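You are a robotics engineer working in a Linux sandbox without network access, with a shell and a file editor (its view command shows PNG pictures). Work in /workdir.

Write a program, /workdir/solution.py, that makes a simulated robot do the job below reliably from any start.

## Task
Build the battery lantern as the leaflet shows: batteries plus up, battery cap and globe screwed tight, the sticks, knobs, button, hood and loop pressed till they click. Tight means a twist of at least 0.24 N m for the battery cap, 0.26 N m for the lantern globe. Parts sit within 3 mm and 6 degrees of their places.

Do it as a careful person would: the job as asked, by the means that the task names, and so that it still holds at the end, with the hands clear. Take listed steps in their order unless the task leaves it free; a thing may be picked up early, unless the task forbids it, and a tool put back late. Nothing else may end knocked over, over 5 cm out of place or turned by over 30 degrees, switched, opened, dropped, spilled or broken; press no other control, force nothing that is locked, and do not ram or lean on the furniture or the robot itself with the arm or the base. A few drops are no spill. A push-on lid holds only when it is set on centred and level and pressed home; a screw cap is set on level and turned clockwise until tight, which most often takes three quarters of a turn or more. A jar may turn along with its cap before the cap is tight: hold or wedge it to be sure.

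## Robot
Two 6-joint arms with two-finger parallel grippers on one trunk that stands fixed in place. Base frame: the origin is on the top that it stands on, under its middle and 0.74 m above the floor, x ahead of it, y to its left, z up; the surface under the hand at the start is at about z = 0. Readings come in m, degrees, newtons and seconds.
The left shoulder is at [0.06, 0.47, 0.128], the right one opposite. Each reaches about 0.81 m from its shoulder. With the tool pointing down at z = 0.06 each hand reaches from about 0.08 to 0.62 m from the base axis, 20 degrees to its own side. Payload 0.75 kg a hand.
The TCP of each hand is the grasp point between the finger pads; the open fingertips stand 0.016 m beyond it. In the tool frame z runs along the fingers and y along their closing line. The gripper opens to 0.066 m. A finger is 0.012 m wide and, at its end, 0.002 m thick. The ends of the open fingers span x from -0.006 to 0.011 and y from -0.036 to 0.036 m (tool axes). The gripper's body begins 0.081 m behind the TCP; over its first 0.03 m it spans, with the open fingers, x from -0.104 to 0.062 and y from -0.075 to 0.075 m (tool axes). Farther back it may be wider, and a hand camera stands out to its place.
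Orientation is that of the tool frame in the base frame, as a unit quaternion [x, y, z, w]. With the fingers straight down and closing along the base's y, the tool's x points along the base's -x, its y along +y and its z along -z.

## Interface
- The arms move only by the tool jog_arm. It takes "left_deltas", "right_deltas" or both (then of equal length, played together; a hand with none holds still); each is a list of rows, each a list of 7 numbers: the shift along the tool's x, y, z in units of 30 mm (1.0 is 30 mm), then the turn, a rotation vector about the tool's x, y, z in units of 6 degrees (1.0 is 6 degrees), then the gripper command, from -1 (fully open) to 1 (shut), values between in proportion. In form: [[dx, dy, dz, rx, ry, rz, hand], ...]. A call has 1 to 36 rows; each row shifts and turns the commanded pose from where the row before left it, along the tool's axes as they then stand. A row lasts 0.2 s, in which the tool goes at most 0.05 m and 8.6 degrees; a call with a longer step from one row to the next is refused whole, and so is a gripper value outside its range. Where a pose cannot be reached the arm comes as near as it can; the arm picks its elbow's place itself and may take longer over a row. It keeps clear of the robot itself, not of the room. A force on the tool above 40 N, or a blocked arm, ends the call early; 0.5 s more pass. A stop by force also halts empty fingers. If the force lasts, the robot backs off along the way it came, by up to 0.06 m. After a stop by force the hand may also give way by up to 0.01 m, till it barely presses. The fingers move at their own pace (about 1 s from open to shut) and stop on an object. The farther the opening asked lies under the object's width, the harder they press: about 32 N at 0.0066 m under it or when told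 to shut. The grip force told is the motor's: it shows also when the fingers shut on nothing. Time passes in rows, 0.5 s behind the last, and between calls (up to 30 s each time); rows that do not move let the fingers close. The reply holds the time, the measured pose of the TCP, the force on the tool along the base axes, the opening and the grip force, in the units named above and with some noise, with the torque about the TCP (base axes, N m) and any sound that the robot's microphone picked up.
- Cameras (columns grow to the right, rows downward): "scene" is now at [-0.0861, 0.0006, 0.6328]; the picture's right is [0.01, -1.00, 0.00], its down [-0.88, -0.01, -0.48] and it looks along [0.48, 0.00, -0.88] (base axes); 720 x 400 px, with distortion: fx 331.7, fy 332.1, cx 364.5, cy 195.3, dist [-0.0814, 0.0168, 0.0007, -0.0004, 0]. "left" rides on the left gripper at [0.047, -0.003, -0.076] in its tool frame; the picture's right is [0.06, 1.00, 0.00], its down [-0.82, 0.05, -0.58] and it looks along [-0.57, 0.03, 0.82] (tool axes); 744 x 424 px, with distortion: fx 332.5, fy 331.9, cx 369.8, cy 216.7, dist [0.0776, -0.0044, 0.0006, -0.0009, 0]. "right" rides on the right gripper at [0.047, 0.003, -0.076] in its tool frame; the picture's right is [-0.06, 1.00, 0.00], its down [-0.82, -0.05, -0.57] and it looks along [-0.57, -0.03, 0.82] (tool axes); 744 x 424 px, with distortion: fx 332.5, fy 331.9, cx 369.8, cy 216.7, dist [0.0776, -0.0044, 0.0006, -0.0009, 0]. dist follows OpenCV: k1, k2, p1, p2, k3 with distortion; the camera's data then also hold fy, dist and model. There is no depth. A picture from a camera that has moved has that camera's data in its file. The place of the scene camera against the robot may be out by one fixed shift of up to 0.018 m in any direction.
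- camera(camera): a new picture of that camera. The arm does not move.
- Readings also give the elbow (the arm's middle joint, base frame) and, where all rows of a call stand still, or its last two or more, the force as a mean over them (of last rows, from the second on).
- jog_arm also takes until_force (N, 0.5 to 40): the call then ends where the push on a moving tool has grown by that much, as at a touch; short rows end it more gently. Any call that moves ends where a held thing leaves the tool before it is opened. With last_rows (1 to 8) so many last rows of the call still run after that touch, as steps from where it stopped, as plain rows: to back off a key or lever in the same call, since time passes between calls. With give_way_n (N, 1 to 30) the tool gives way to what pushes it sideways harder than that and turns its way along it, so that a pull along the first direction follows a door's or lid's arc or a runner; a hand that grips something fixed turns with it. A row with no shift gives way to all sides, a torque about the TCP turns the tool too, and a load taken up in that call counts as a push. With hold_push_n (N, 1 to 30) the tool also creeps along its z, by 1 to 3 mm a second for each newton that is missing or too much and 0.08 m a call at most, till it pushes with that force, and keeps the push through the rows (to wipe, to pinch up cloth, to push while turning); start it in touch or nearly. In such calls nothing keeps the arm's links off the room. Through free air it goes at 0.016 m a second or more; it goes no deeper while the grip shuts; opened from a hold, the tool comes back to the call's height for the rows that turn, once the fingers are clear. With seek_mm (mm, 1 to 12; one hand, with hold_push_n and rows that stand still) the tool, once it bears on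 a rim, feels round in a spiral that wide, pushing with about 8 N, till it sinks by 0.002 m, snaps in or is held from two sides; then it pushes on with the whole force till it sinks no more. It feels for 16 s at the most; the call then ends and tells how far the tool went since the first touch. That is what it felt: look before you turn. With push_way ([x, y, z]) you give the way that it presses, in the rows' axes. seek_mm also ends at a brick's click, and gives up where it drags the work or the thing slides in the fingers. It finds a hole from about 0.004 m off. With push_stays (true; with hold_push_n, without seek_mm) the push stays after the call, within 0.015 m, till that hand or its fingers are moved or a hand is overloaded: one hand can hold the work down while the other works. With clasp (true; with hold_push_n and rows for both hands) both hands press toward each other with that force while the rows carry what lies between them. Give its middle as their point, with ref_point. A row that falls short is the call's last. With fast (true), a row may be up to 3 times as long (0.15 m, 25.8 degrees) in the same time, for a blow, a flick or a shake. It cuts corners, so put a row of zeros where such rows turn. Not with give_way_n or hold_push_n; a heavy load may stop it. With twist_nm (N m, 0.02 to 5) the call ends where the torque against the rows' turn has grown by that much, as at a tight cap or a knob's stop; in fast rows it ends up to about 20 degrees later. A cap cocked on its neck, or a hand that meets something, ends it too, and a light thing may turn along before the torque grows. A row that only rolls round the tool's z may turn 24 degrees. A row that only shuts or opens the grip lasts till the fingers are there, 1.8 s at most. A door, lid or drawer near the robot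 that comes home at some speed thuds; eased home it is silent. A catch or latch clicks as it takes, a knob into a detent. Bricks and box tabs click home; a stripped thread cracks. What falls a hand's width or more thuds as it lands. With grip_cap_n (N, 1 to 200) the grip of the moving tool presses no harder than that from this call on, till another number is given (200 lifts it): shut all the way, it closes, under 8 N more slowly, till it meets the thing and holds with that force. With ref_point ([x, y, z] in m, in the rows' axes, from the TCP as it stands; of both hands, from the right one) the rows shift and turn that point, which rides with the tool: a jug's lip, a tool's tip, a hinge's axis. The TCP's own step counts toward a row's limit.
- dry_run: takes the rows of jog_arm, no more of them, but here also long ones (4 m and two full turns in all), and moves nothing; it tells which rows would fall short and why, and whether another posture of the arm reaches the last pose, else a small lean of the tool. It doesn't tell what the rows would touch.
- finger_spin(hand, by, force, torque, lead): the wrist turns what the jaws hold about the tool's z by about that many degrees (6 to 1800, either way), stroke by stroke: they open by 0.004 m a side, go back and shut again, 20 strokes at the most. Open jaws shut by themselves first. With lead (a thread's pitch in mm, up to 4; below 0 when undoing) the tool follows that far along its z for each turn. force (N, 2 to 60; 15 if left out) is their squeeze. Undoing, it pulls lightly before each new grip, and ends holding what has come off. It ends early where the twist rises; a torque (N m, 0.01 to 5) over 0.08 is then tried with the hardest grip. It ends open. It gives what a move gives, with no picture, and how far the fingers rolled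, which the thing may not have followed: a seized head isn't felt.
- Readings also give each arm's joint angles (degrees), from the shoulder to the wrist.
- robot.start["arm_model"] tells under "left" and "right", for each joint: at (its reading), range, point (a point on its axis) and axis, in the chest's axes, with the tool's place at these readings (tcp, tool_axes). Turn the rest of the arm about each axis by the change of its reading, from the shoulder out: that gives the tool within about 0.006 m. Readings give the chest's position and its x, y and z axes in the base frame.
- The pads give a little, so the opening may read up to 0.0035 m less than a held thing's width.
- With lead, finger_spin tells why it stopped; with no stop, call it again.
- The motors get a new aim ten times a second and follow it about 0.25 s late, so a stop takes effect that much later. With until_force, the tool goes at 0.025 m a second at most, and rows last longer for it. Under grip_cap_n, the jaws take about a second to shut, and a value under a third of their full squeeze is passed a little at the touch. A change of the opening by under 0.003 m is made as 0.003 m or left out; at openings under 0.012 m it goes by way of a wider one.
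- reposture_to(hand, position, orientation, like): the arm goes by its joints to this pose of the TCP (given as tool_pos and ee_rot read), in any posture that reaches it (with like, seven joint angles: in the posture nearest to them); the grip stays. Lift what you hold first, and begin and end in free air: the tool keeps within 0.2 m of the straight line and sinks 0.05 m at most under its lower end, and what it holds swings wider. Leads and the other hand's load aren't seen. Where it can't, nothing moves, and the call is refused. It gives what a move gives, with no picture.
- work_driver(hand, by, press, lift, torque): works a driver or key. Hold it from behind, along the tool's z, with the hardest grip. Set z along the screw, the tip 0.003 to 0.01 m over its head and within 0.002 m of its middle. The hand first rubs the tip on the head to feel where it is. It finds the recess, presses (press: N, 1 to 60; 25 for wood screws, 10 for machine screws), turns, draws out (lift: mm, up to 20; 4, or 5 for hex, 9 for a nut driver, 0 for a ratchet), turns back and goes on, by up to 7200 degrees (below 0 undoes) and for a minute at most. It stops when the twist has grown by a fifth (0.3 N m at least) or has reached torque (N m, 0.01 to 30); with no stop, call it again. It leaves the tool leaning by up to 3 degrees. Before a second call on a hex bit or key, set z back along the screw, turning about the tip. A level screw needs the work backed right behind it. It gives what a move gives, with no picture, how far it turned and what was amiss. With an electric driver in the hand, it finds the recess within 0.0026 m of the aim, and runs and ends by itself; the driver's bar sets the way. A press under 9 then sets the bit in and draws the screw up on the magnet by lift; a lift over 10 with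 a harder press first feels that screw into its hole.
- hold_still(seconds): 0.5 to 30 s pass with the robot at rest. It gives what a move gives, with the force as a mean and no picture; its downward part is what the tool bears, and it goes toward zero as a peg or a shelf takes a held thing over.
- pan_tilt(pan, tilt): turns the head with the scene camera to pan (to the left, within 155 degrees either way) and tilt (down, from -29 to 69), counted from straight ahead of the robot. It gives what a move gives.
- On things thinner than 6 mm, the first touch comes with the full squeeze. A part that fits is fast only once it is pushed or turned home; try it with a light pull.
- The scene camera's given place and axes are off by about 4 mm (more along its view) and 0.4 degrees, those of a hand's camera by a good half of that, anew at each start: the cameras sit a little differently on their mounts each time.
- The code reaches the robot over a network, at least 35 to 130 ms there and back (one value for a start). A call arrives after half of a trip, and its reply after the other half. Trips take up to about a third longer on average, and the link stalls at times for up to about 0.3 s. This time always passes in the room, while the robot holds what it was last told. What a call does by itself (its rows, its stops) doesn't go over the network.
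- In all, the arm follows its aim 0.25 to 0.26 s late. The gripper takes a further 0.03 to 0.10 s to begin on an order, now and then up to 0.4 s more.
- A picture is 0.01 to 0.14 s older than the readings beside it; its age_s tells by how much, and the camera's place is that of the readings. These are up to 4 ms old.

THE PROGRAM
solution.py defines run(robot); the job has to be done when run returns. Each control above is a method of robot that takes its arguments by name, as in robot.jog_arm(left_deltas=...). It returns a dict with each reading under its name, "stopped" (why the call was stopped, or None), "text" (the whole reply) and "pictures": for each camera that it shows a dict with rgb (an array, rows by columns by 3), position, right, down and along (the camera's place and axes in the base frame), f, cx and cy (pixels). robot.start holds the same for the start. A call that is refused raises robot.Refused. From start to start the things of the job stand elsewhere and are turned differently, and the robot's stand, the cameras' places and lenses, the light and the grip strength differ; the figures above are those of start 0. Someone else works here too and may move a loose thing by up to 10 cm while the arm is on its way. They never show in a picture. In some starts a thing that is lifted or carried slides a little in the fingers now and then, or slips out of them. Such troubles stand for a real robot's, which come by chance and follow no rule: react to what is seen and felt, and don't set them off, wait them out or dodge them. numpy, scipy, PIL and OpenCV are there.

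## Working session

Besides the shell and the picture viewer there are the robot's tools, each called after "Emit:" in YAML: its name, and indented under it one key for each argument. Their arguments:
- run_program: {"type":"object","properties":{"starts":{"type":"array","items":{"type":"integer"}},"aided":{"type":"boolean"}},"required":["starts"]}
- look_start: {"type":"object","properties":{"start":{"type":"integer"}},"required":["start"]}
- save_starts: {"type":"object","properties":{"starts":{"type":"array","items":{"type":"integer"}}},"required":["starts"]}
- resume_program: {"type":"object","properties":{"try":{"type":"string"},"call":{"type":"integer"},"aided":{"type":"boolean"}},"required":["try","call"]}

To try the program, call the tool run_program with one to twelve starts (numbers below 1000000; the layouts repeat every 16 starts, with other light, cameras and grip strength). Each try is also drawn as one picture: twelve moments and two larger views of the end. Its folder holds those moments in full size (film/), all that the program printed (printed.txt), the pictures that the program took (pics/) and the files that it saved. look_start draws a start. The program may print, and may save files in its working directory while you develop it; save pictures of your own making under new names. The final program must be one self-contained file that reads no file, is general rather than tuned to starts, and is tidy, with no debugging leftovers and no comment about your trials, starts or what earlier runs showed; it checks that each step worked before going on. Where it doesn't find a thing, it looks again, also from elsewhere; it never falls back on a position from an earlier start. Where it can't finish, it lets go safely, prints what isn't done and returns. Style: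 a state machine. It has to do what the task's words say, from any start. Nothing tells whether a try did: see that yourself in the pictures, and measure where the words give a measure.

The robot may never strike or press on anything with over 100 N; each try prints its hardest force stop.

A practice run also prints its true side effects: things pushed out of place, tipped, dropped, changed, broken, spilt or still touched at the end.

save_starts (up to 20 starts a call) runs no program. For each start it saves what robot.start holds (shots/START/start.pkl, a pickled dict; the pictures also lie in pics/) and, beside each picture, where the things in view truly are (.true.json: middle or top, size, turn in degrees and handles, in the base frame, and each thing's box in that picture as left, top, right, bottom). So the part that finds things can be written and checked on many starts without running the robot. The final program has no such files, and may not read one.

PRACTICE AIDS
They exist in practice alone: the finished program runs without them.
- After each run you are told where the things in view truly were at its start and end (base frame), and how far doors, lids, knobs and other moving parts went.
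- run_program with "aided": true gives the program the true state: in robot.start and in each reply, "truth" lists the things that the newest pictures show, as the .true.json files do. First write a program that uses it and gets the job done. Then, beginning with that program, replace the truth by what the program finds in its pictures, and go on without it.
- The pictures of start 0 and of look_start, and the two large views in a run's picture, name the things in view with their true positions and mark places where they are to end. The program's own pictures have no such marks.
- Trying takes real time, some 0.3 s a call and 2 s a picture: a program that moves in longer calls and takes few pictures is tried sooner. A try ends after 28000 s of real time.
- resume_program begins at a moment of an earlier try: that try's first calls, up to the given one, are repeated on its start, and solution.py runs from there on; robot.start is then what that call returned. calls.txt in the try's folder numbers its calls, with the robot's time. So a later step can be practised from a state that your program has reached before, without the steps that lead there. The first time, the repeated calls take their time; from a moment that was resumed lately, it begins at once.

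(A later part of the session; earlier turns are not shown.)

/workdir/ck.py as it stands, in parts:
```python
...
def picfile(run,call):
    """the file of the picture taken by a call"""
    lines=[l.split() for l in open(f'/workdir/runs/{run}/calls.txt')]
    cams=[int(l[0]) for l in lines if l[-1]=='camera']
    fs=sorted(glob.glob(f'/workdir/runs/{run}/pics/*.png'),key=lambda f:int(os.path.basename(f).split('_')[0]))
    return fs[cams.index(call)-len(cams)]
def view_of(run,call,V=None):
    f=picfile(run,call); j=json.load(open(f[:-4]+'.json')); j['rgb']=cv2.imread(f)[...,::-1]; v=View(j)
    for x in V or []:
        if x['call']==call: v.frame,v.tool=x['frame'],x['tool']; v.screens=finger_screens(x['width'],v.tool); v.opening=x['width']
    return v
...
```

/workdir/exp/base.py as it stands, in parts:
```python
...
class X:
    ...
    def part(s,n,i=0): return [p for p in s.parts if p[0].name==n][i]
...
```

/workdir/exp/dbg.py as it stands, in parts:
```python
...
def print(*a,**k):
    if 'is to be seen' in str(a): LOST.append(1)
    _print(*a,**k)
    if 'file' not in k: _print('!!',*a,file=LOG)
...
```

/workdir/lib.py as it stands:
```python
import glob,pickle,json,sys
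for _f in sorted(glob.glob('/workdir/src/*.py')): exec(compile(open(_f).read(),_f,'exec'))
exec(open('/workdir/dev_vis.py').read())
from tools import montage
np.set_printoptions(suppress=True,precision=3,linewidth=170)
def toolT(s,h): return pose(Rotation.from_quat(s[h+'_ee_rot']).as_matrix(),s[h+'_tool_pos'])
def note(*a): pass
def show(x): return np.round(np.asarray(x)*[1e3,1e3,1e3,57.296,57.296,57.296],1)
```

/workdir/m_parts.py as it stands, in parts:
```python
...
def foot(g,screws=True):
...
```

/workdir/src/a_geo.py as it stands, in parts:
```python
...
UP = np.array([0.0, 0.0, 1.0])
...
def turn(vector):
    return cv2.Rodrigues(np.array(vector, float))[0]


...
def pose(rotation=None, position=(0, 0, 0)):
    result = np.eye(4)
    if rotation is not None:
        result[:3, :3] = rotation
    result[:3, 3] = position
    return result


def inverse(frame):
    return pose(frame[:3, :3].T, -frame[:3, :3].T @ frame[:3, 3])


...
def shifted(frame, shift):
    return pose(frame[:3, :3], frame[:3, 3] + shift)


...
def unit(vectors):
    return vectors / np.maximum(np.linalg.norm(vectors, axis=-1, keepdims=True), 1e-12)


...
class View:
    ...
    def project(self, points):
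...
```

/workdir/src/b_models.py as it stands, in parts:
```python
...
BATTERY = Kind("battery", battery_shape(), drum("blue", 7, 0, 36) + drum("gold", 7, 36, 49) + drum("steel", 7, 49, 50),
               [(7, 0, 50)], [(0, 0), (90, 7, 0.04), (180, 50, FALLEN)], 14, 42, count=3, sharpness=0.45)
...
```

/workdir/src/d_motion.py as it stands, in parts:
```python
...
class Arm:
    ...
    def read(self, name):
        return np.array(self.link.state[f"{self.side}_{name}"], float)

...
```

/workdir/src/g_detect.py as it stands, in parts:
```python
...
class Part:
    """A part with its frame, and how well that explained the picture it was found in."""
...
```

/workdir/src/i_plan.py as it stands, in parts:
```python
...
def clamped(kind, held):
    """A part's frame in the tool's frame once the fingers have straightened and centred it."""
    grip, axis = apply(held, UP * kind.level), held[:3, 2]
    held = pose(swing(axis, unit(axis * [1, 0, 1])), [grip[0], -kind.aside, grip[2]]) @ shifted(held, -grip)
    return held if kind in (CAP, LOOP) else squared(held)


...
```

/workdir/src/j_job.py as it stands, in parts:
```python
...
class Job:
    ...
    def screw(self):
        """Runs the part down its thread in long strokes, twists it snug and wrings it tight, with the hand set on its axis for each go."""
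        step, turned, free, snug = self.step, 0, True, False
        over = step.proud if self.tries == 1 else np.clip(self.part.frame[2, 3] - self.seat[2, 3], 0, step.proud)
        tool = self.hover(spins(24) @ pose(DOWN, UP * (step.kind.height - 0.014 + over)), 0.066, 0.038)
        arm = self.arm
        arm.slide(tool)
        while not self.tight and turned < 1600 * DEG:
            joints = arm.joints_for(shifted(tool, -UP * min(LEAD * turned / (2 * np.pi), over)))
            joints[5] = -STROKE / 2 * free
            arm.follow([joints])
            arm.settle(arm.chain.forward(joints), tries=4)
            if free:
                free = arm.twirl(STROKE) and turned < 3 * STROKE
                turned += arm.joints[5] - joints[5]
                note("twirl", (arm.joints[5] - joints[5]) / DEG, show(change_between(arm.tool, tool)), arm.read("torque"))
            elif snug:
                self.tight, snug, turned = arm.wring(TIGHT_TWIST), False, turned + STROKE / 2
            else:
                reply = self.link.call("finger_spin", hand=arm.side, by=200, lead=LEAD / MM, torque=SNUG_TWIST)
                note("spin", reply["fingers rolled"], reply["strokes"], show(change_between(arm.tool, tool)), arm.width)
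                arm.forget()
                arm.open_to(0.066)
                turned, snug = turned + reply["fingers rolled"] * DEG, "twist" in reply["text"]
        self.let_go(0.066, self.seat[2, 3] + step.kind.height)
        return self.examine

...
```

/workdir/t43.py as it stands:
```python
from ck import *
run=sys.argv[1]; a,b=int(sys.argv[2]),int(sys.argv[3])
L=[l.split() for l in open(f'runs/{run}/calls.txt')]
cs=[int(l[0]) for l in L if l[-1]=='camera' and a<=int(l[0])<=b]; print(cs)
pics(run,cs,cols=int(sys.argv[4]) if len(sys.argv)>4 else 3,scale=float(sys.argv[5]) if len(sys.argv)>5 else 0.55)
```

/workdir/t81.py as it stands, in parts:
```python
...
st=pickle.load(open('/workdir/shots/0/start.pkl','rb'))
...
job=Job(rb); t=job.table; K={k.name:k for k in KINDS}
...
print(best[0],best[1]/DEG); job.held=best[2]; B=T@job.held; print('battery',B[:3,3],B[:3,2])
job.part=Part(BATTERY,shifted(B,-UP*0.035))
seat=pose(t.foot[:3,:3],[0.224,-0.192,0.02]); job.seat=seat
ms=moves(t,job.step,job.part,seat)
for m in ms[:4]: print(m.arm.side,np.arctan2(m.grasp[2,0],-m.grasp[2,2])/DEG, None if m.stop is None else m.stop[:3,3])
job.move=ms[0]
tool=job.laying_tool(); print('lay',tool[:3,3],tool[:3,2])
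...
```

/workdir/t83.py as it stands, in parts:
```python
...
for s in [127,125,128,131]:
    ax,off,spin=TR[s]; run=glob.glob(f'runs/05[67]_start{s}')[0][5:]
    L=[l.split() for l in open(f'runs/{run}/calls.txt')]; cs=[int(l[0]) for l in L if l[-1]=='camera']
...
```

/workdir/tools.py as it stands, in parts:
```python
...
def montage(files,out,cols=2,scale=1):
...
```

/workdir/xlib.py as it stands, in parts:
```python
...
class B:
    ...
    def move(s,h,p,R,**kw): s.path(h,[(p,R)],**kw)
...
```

View /workdir/tmp/m.png

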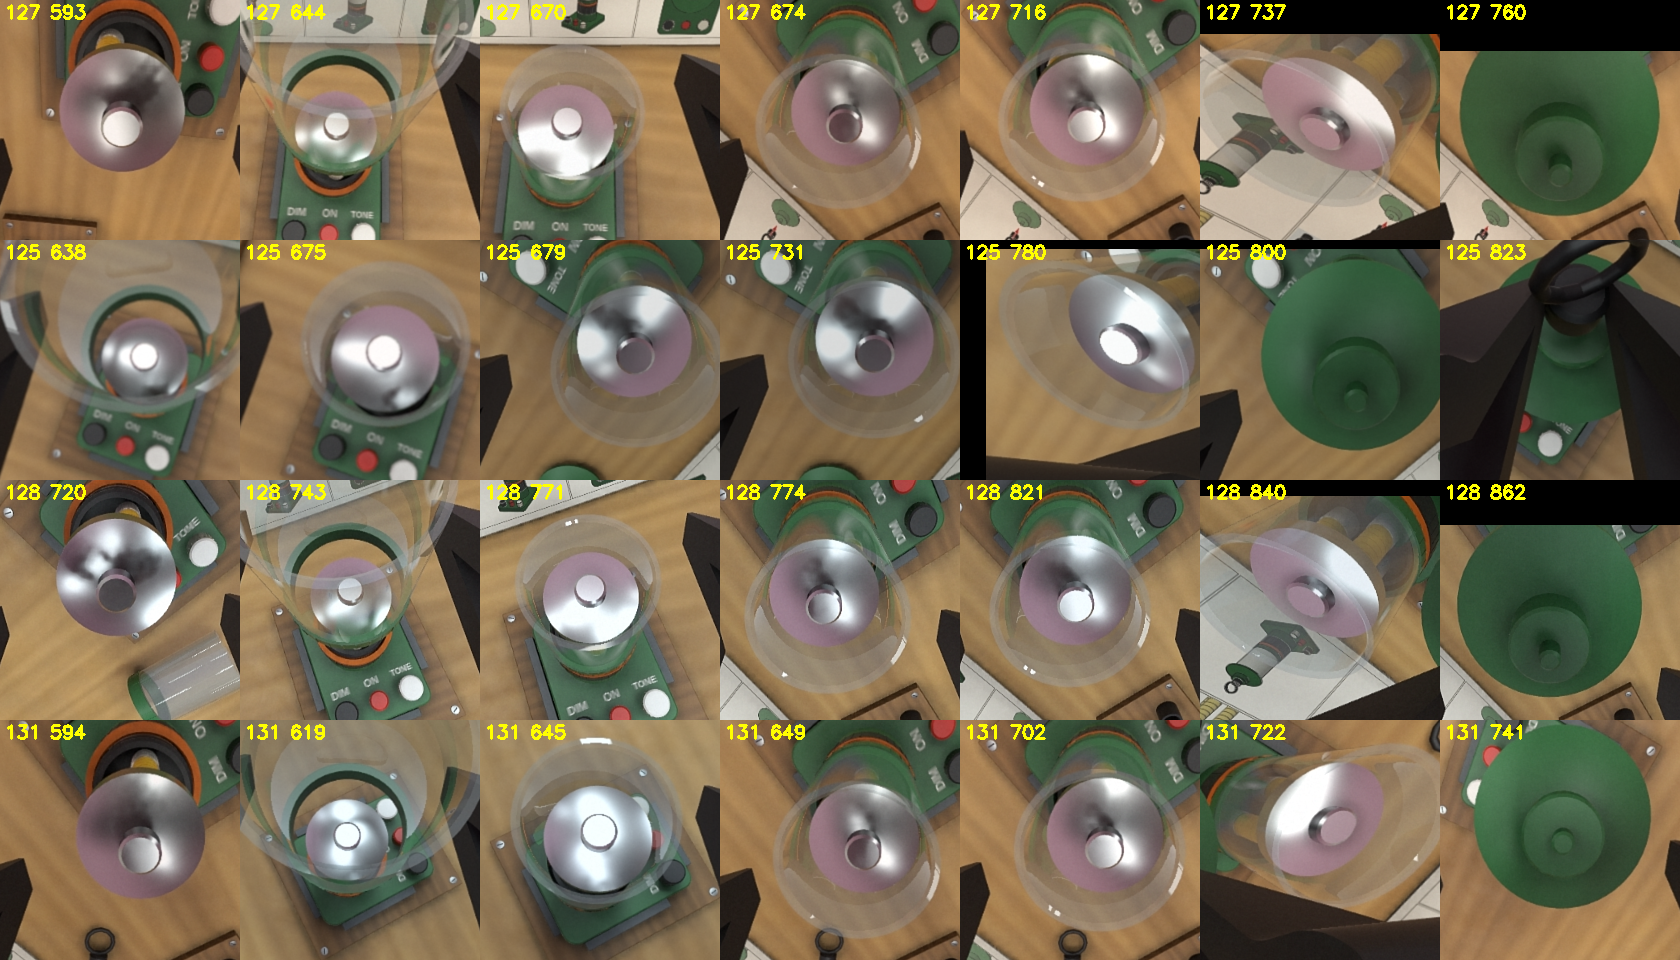

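```bash
cd /workdir && python - <<'E'
s=open('t81.py').read()
s=s.replace("job.part=Part(BATTERY,shifted(B,-UP*0.035))","job.part=Part(BATTERY,pose(turn([0,np.pi/2,0]),[0.337,0.103,0.007]))")
s=s.replace("job.move=ms[0]","""job.move=[m for m in ms if m.stop is not None][int(sys.argv[1])]
T=shifted(job.part.frame@job.move.grasp,UP*0.035); job.held=clamped(BATTERY,inverse(job.move.grasp)); print(T)
st['left_tool_pos']=T[:3,3]; st['left_ee_rot']=Rotation.from_matrix(T[:3,:3]).as_quat()""")
s=s.replace("seat=pose(t.foot[:3,:3],[0.224,-0.192,0.02])","""t.fitted=[Part(BATTERY,inverse(t.foot)@pose(t.foot[:3,:3],p)) for p in ([0.247,-0.18,0.02],[0.224,-0.168,0.02])]
seat=pose(t.foot[:3,:3],[0.224,-0.193,0.02])""")
open('t84.py','w').write(s)
E
python t84.py 0
```

```text
[[-0.919  0.017 -0.393  0.387]
 [ 0.01   1.     0.019  0.098]
 [ 0.393  0.013 -0.919  0.044]
 [ 0.     0.     0.     1.   ]]
0.8271253886208477 -55.0
battery [0.339 0.099 0.025] [ 0.979 -0.019  0.205]
left -65.0 [0.12 0.06 0.  ]
left 59.99999999999999 [0.12 0.06 0.  ]
left -75.0 [0.12 0.06 0.  ]
left -90.0 [0.14  0.145 0.007]
[[-0.906  0.    -0.423  0.387]
 [ 0.     1.     0.     0.103]
 [ 0.423  0.    -0.906  0.052]
 [ 0.     0.     0.     1.   ]]
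lay [0.127 0.067 0.05 ] [-0.641 -0.641 -0.423]
[[-41.783  44.516  51.667 -16.761 102.456 -42.719]
 [-41.783  39.892  47.982 -17.484 110.398 -45.268]
 [-54.706   7.739 119.802 -74.843  67.749 122.387]
 [-54.706  13.493 122.248 -78.268  65.839 131.065]
 [-54.706  18.808 123.318 -81.165  64.697 137.983]] [-41.783  46.023  55.632 -16.49   97.212 -41.131]
1 [386.518 103.     86.735] [337. 103.  77.] hand 59.04706191132608 ends 24.30531479097725 dense 24.30531479097725
2 [382.25  106.599 118.533] [332.727 106.571 108.824] hand 62.37797754304632 ends 32.74529661602881 dense 32.74529661602881
3 [376.701 111.773 150.   ] [327.182 111.773 140.265] hand 78.7981519850458 ends 58.08508844158415 dense 58.08508844158415
4 [365.115 105.327 149.359] [315.617 110.013 140.712] hand 71.73196791697762 ends 57.04680687462681 dense 57.04680687462681
5 [353.289  99.229 148.956] [304.336 108.42  140.835] hand 66.13114602258327 ends 57.29031473350806 dense 57.184270171328066
6 [341.281  93.491 148.783] [293.32  106.903 140.618] hand 62.061232691787694 ends 58.02775362038866 dense 57.183190818795595
7 [329.148  88.121 148.827] [282.542 105.381 140.061] hand 58.82383971491837 ends 58.52940012633562 dense 57.68544317326207
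8 [316.944  83.126 149.074] [271.976 103.784 139.173] hand 55.328554157430254 ends 56.63212364831795 dense 56.52281773128654
9 [304.725  78.514 149.504] [261.6   102.056 137.978] hand 54.71517623679988 ends 57.17146762030774 dense 57.0570121184969
10 [292.544  74.29  150.091] [251.394 100.155 136.506] hand 56.42650695701013 ends 59.53115598518193 dense 59.53115598518196
11 [280.45   70.457 150.811] [241.348  98.051 134.798] hand 60.77251099113949 ends 64.13249629919314 dense 64.13249629919314
12 [268.492  67.021 151.631] [231.458  95.731 132.895] hand 65.88412925151208 ends 70.96654992296132 dense 70.9665499229613
13 [256.714  63.984 152.518] [221.73   93.194 130.844] hand 71.59792135152122 ends 79.15210742326025 dense 79.15210742326023
14 [245.157  61.351 153.437] [212.181  90.452 128.689] hand 69.19192929493545 ends 87.97765809321113 dense 87.95670950174053
15 [233.861  59.125 154.35 ] [202.833  87.531 126.471] hand 64.63380456796564 ends 97.40834832419478 dense 97.1677904172441
16 [222.858  57.311 155.215] [193.719  84.469 124.227] hand 62.4751087652626 ends 107.0941847278918 dense 106.41061396890105
17 [212.178  55.914 155.994] [184.877  81.313 121.988] hand 61.15139792258832 ends 116.57379784956794 dense 115.21204538198599
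18 [201.848  54.94  156.642] [176.349  78.121 119.774] hand 59.54781062587458 ends 125.76350609713091 dense 123.56926212601664
19 [191.891  54.398 157.119] [168.178  74.958 117.6  ] hand 60.21261711215629 ends 133.15886568267757 dense 131.5551612110157
20 [182.322  54.294 157.383] [160.409  71.897 115.469] hand 62.93429344827437 ends 139.94567677160632 dense 139.11032658842797
21 [173.157  54.639 157.392] [153.083  69.013 113.377] hand 67.40916791577541 ends 146.53065011906824 dense 146.1867908000702
22 [164.404  55.444 157.106] [146.239  66.389 111.312] hand 73.10305743104057 ends 152.816380343672 dense 152.73892189139832
23 [156.068  56.723 156.487] [139.906  64.105 109.252] hand 79.51754185071896 ends 158.7189365082188 dense 158.7189365082188
24 [148.153  58.489 155.499] [134.108  62.245 107.172] hand 86.2914970978388 ends 164.17008637166057 dense 164.1700863716606
25 [140.654  60.759 154.108] [128.857  60.889 105.04 ] hand 93.19949974320767 ends 169.08351168144554 dense 169.08351168144554
26 [133.567  63.551 152.284] [124.157  60.116 102.822] hand 100.12326550439738 ends 173.4015806767525 dense 173.4015806767525
27 [126.883  66.883 150.   ] [120.     60.    100.482] hand 106.96720174884112 ends 177.19685577579182 dense 177.19685577579182
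28 [126.883  66.883 106.518] [120.  60.  57.] hand 72.11566940947122 ends 175.6341154622725 dense 175.6341154622725
29 [126.883  66.883  71.518] [120.  60.  22.] hand 54.07076393764661 ends 174.7341154622725 dense 174.7341154622725
```

```bash
cd /workdir && cat > t85.py <<'E'
from ck import *
AX={125:(.332,.07),126:(.331,-.13),127:(.331,-.03),128:(.331,-.03),129:(.231,-.03),130:(.331,.07),131:(.331,-.03),132:(.331,.07),133:(.281,.02),134:(.331,-.13),135:(.331,-.031),136:(.281,.02),138:(.331,-.03)}
ims=[]
for s,ax in AX.items():
    run=glob.glob(f'runs/05[67]_start{s}')[0][5:]
    L=[l.split() for l in open(f'runs/{run}/calls.txt')]; cs=[int(l[0]) for l in L if l[-1]=='camera']
    spin=[int(l[0]) for l in L if l[-1]=='finger_spin'][0]
    row=[]
    for c in [c for c in cs if c<spin][::-1]:
        f=picfile(run,c)
        if 'scene' in f: continue
        v=view_of(run,c); p=np.array([*ax,0.065]); d=p-v.eye
        if np.linalg.norm(d)>0.2 or unit(d)@v.frame[:3,2]<0.85: continue
        u=v.project(p[None])[0].astype(int); im=cv2.copyMakeBorder(cv2.imread(f),200,200,200,200,cv2.BORDER_CONSTANT)
        im=(255*(im[u[1]+90:u[1]+310,u[0]+90:u[0]+310]/255.)**0.7).astype(np.uint8); im=cv2.resize(im,(330,330),interpolation=cv2.INTER_CUBIC); cv2.putText(im,f'{s} {c}',(4,18),0,0.6,(0,255,255),2); row.append(im)
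        if len(row)==4: break
    ims.append(row[-1])
montage(ims,'tmp/m.png',5,1)
E
python t85.py
```

```text
(no output)
```

View /workdir/tmp/m.png

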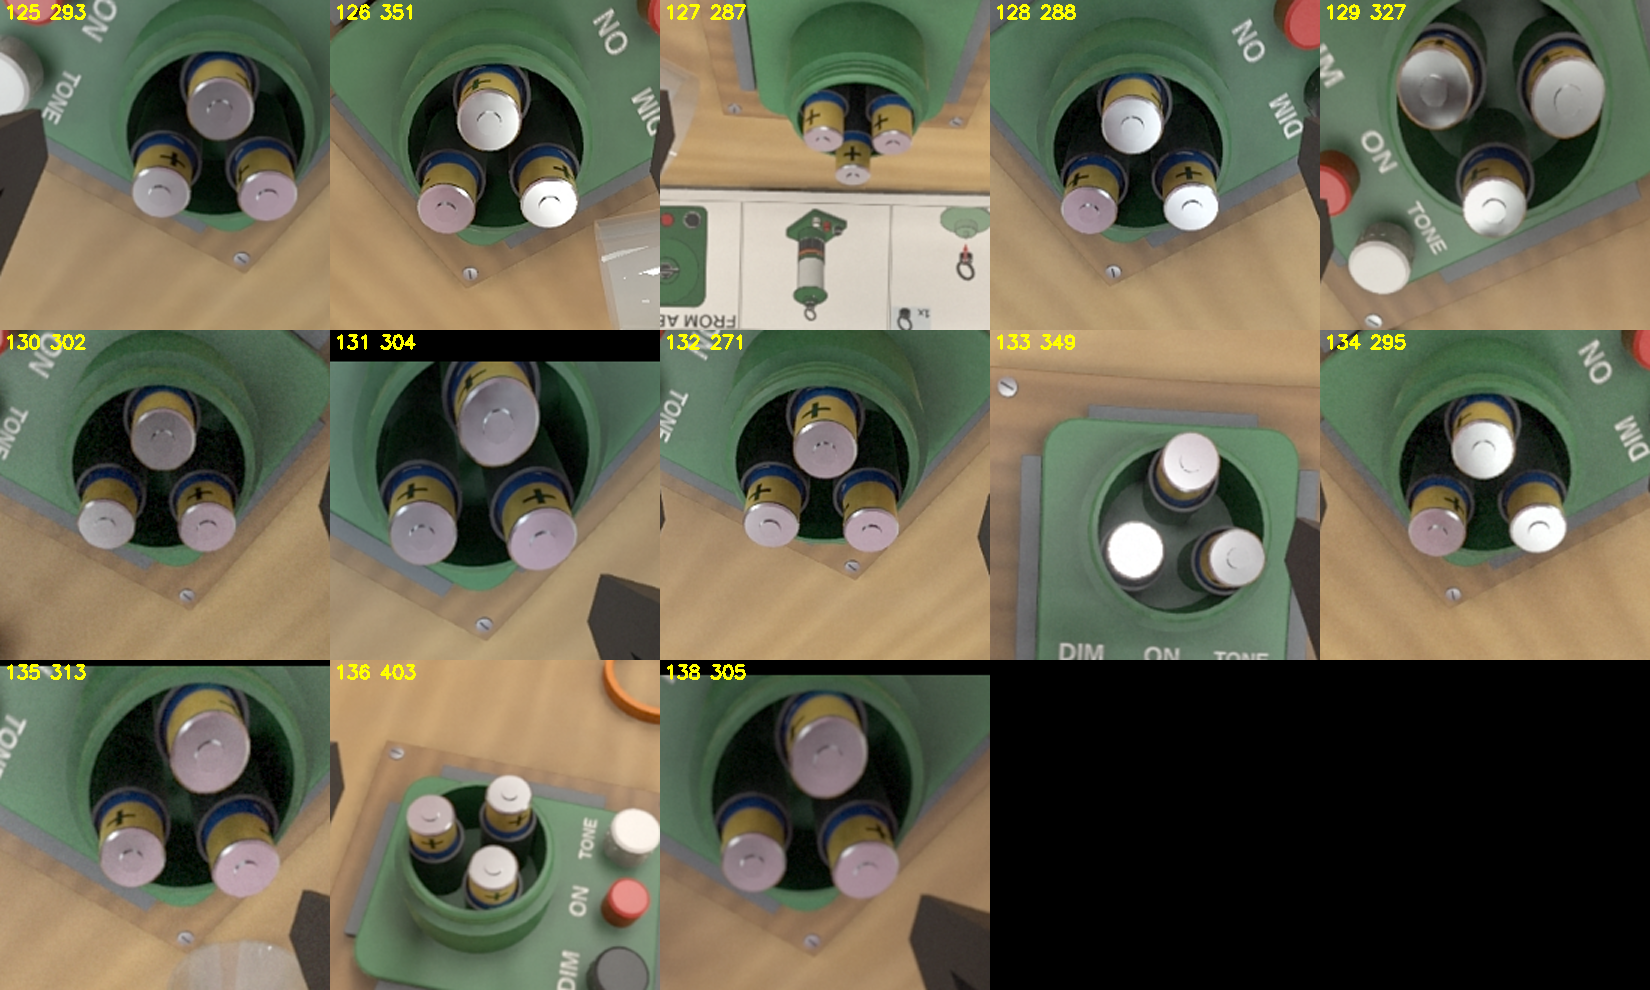

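```bash
cd /workdir && cmp solution.py runs/057_start138/solution.py && cmp solution.py runs/056_start125/solution.py && echo same && grep -n "#" solution.py | grep -v "# ----" ; grep -nE "note\(|trace\(|open\(|pickle|truth|/workdir|TODO" solution.py; sed -n 1,30p solution.py; sed -i 's/^for s,ax in AX.items():/for s,ax in [(133,AX[133])]:/; s/if len(row)==4: break/if len(row)==8: break/; s/ims.append(row\[-1\])/ims=row[3:]/' t85.py && python t85.py
```

```text
same
128:# The colour step expected across an edge, from outside to inside; ANY takes a step of any colour.
354:# Sections of one finger in the tool's frame: z, least and greatest x, inner and outer y from the fingertip's face.
477:# How surfaces differ from the table: the logarithms of red by green and of green by blue, and half that of green.
"""Builds the battery lantern with two arms, as a state machine.

Each arm first calibrates itself on its own fingers and on the lantern's foot. The head camera finds the parts, the hand
cameras fit edge models to them, and every part is then taken, aligned, pushed or screwed home, and checked.
Shapes are written in millimetres; everything else is in metres and radians unless a name says otherwise.
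"""
import re
from itertools import product

import cv2
import numpy as np
from scipy.ndimage import gaussian_filter1d
from scipy.optimize import least_squares
from scipy.spatial import ConvexHull
from scipy.spatial.transform import Rotation

MM = 0.001
DEG = np.pi / 180
UP = np.array([0.0, 0.0, 1.0])


# ---------------------------------------------------------------- poses

def turn(vector):
    return cv2.Rodrigues(np.array(vector, float))[0]


def turn_of(matrix):
    return Rotation.from_matrix(matrix).as_rotvec()
```

View /workdir/tmp/m.png

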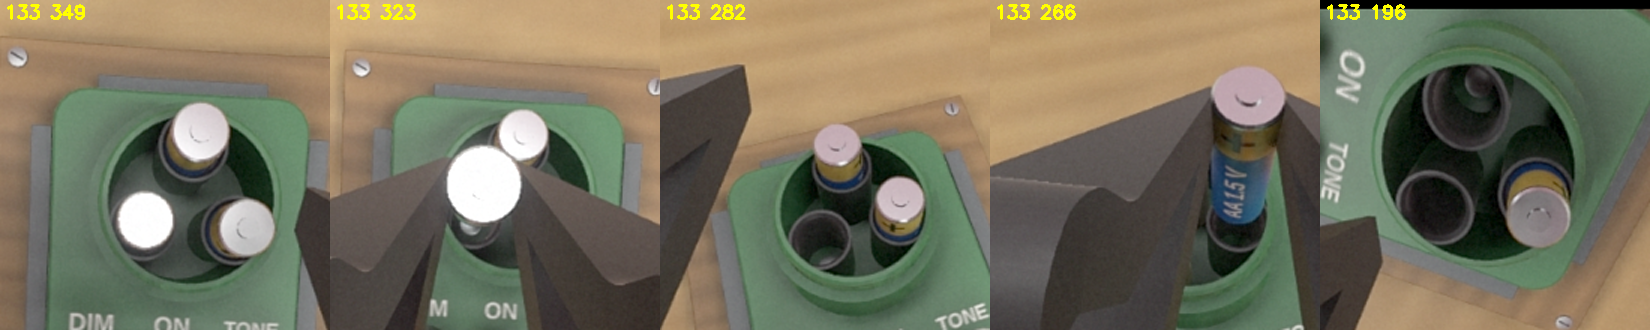

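```bash
cd /workdir && python t43.py 057_start133 283 385 4 0.55
```

```text
[284, 301, 303, 306, 311, 319, 323, 349, 351, 354, 357, 367, 370]
```

View /workdir/tmp/m.png

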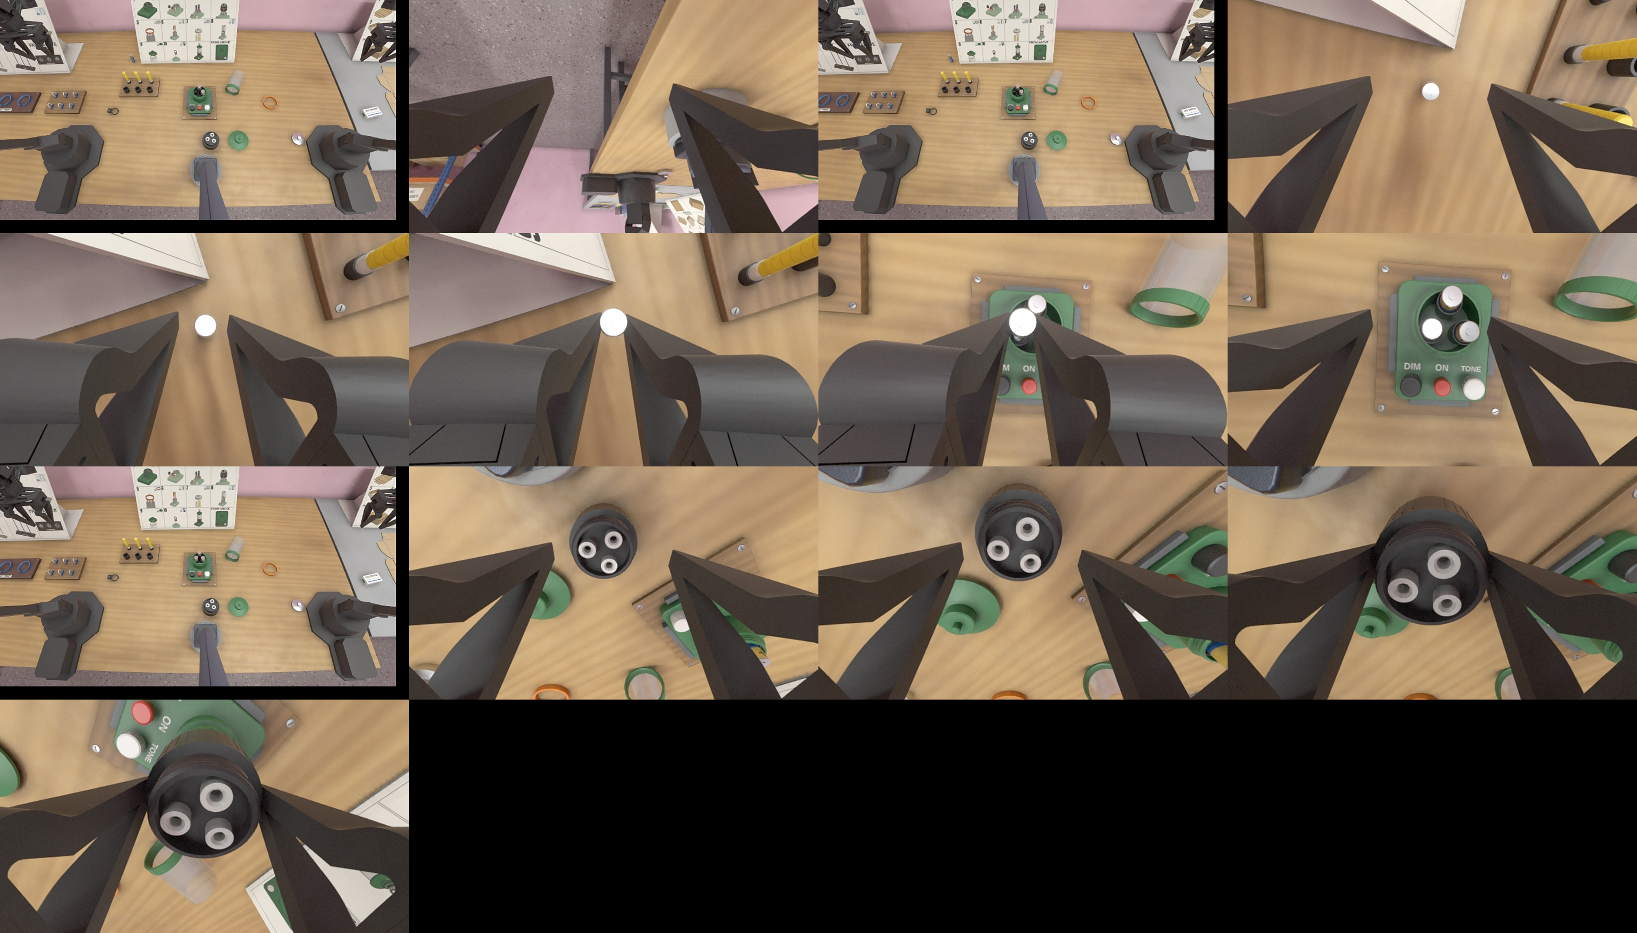

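```bash
cd /workdir && sed -n 283,306p runs/057_start133/calls.txt | tr '\n' ';'; python - <<'E'
from ck import *
r='057_start133'
for c in (301,306): v=view_of(r,c); print(c,v.eye,v.frame[:3,2])
ims=[]
for c,p,h in ((303,[0.48,0.325,0.025],28),(351,[0.281,0.02,0.06],28),(354,[0.281,0.02,0.06],80),(357,[0.281,0.02,0.06],80)):
    v=view_of(r,c); u=v.project(np.array([p]))[0].astype(int); im=cv2.copyMakeBorder(cv2.imread(picfile(r,c)),200,200,200,200,cv2.BORDER_CONSTANT)
    im=(255*(im[u[1]+200-h:u[1]+200+h,u[0]+200-h:u[0]+200+h]/255.)**0.7).astype(np.uint8); ims.append(cv2.resize(im,(360,360),interpolation=cv2.INTER_CUBIC))
montage(ims,'tmp/m.png',4,1)
E
```

```text
283 478.5 s jog_arm;284 478.5 s camera;285 482.8 s dry_run;286 482.9 s dry_run;287 482.9 s dry_run;288 483.0 s dry_run;289 483.1 s dry_run;290 483.1 s dry_run;291 483.2 s dry_run;292 483.2 s dry_run;293 483.5 s dry_run;294 483.6 s dry_run;295 483.6 s dry_run;296 483.7 s dry_run;297 483.8 s dry_run;298 483.8 s dry_run;299 483.9 s dry_run;300 489.5 s jog_arm;301 489.5 s camera;302 505.4 s jog_arm;303 505.4 s camera;304 508.3 s dry_run;305 513.0 s jog_arm;306 513.1 s camera;301 [-0.175  0.188  0.136] [ 0.113 -0.876 -0.469]
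306 [0.48  0.31  0.189] [-0.002  0.261 -0.965]
```

View /workdir/tmp/m.png

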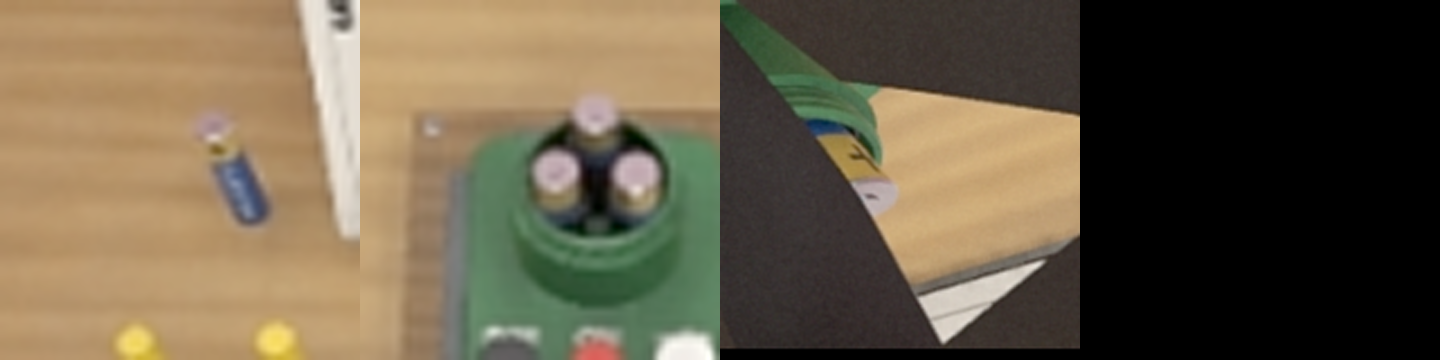

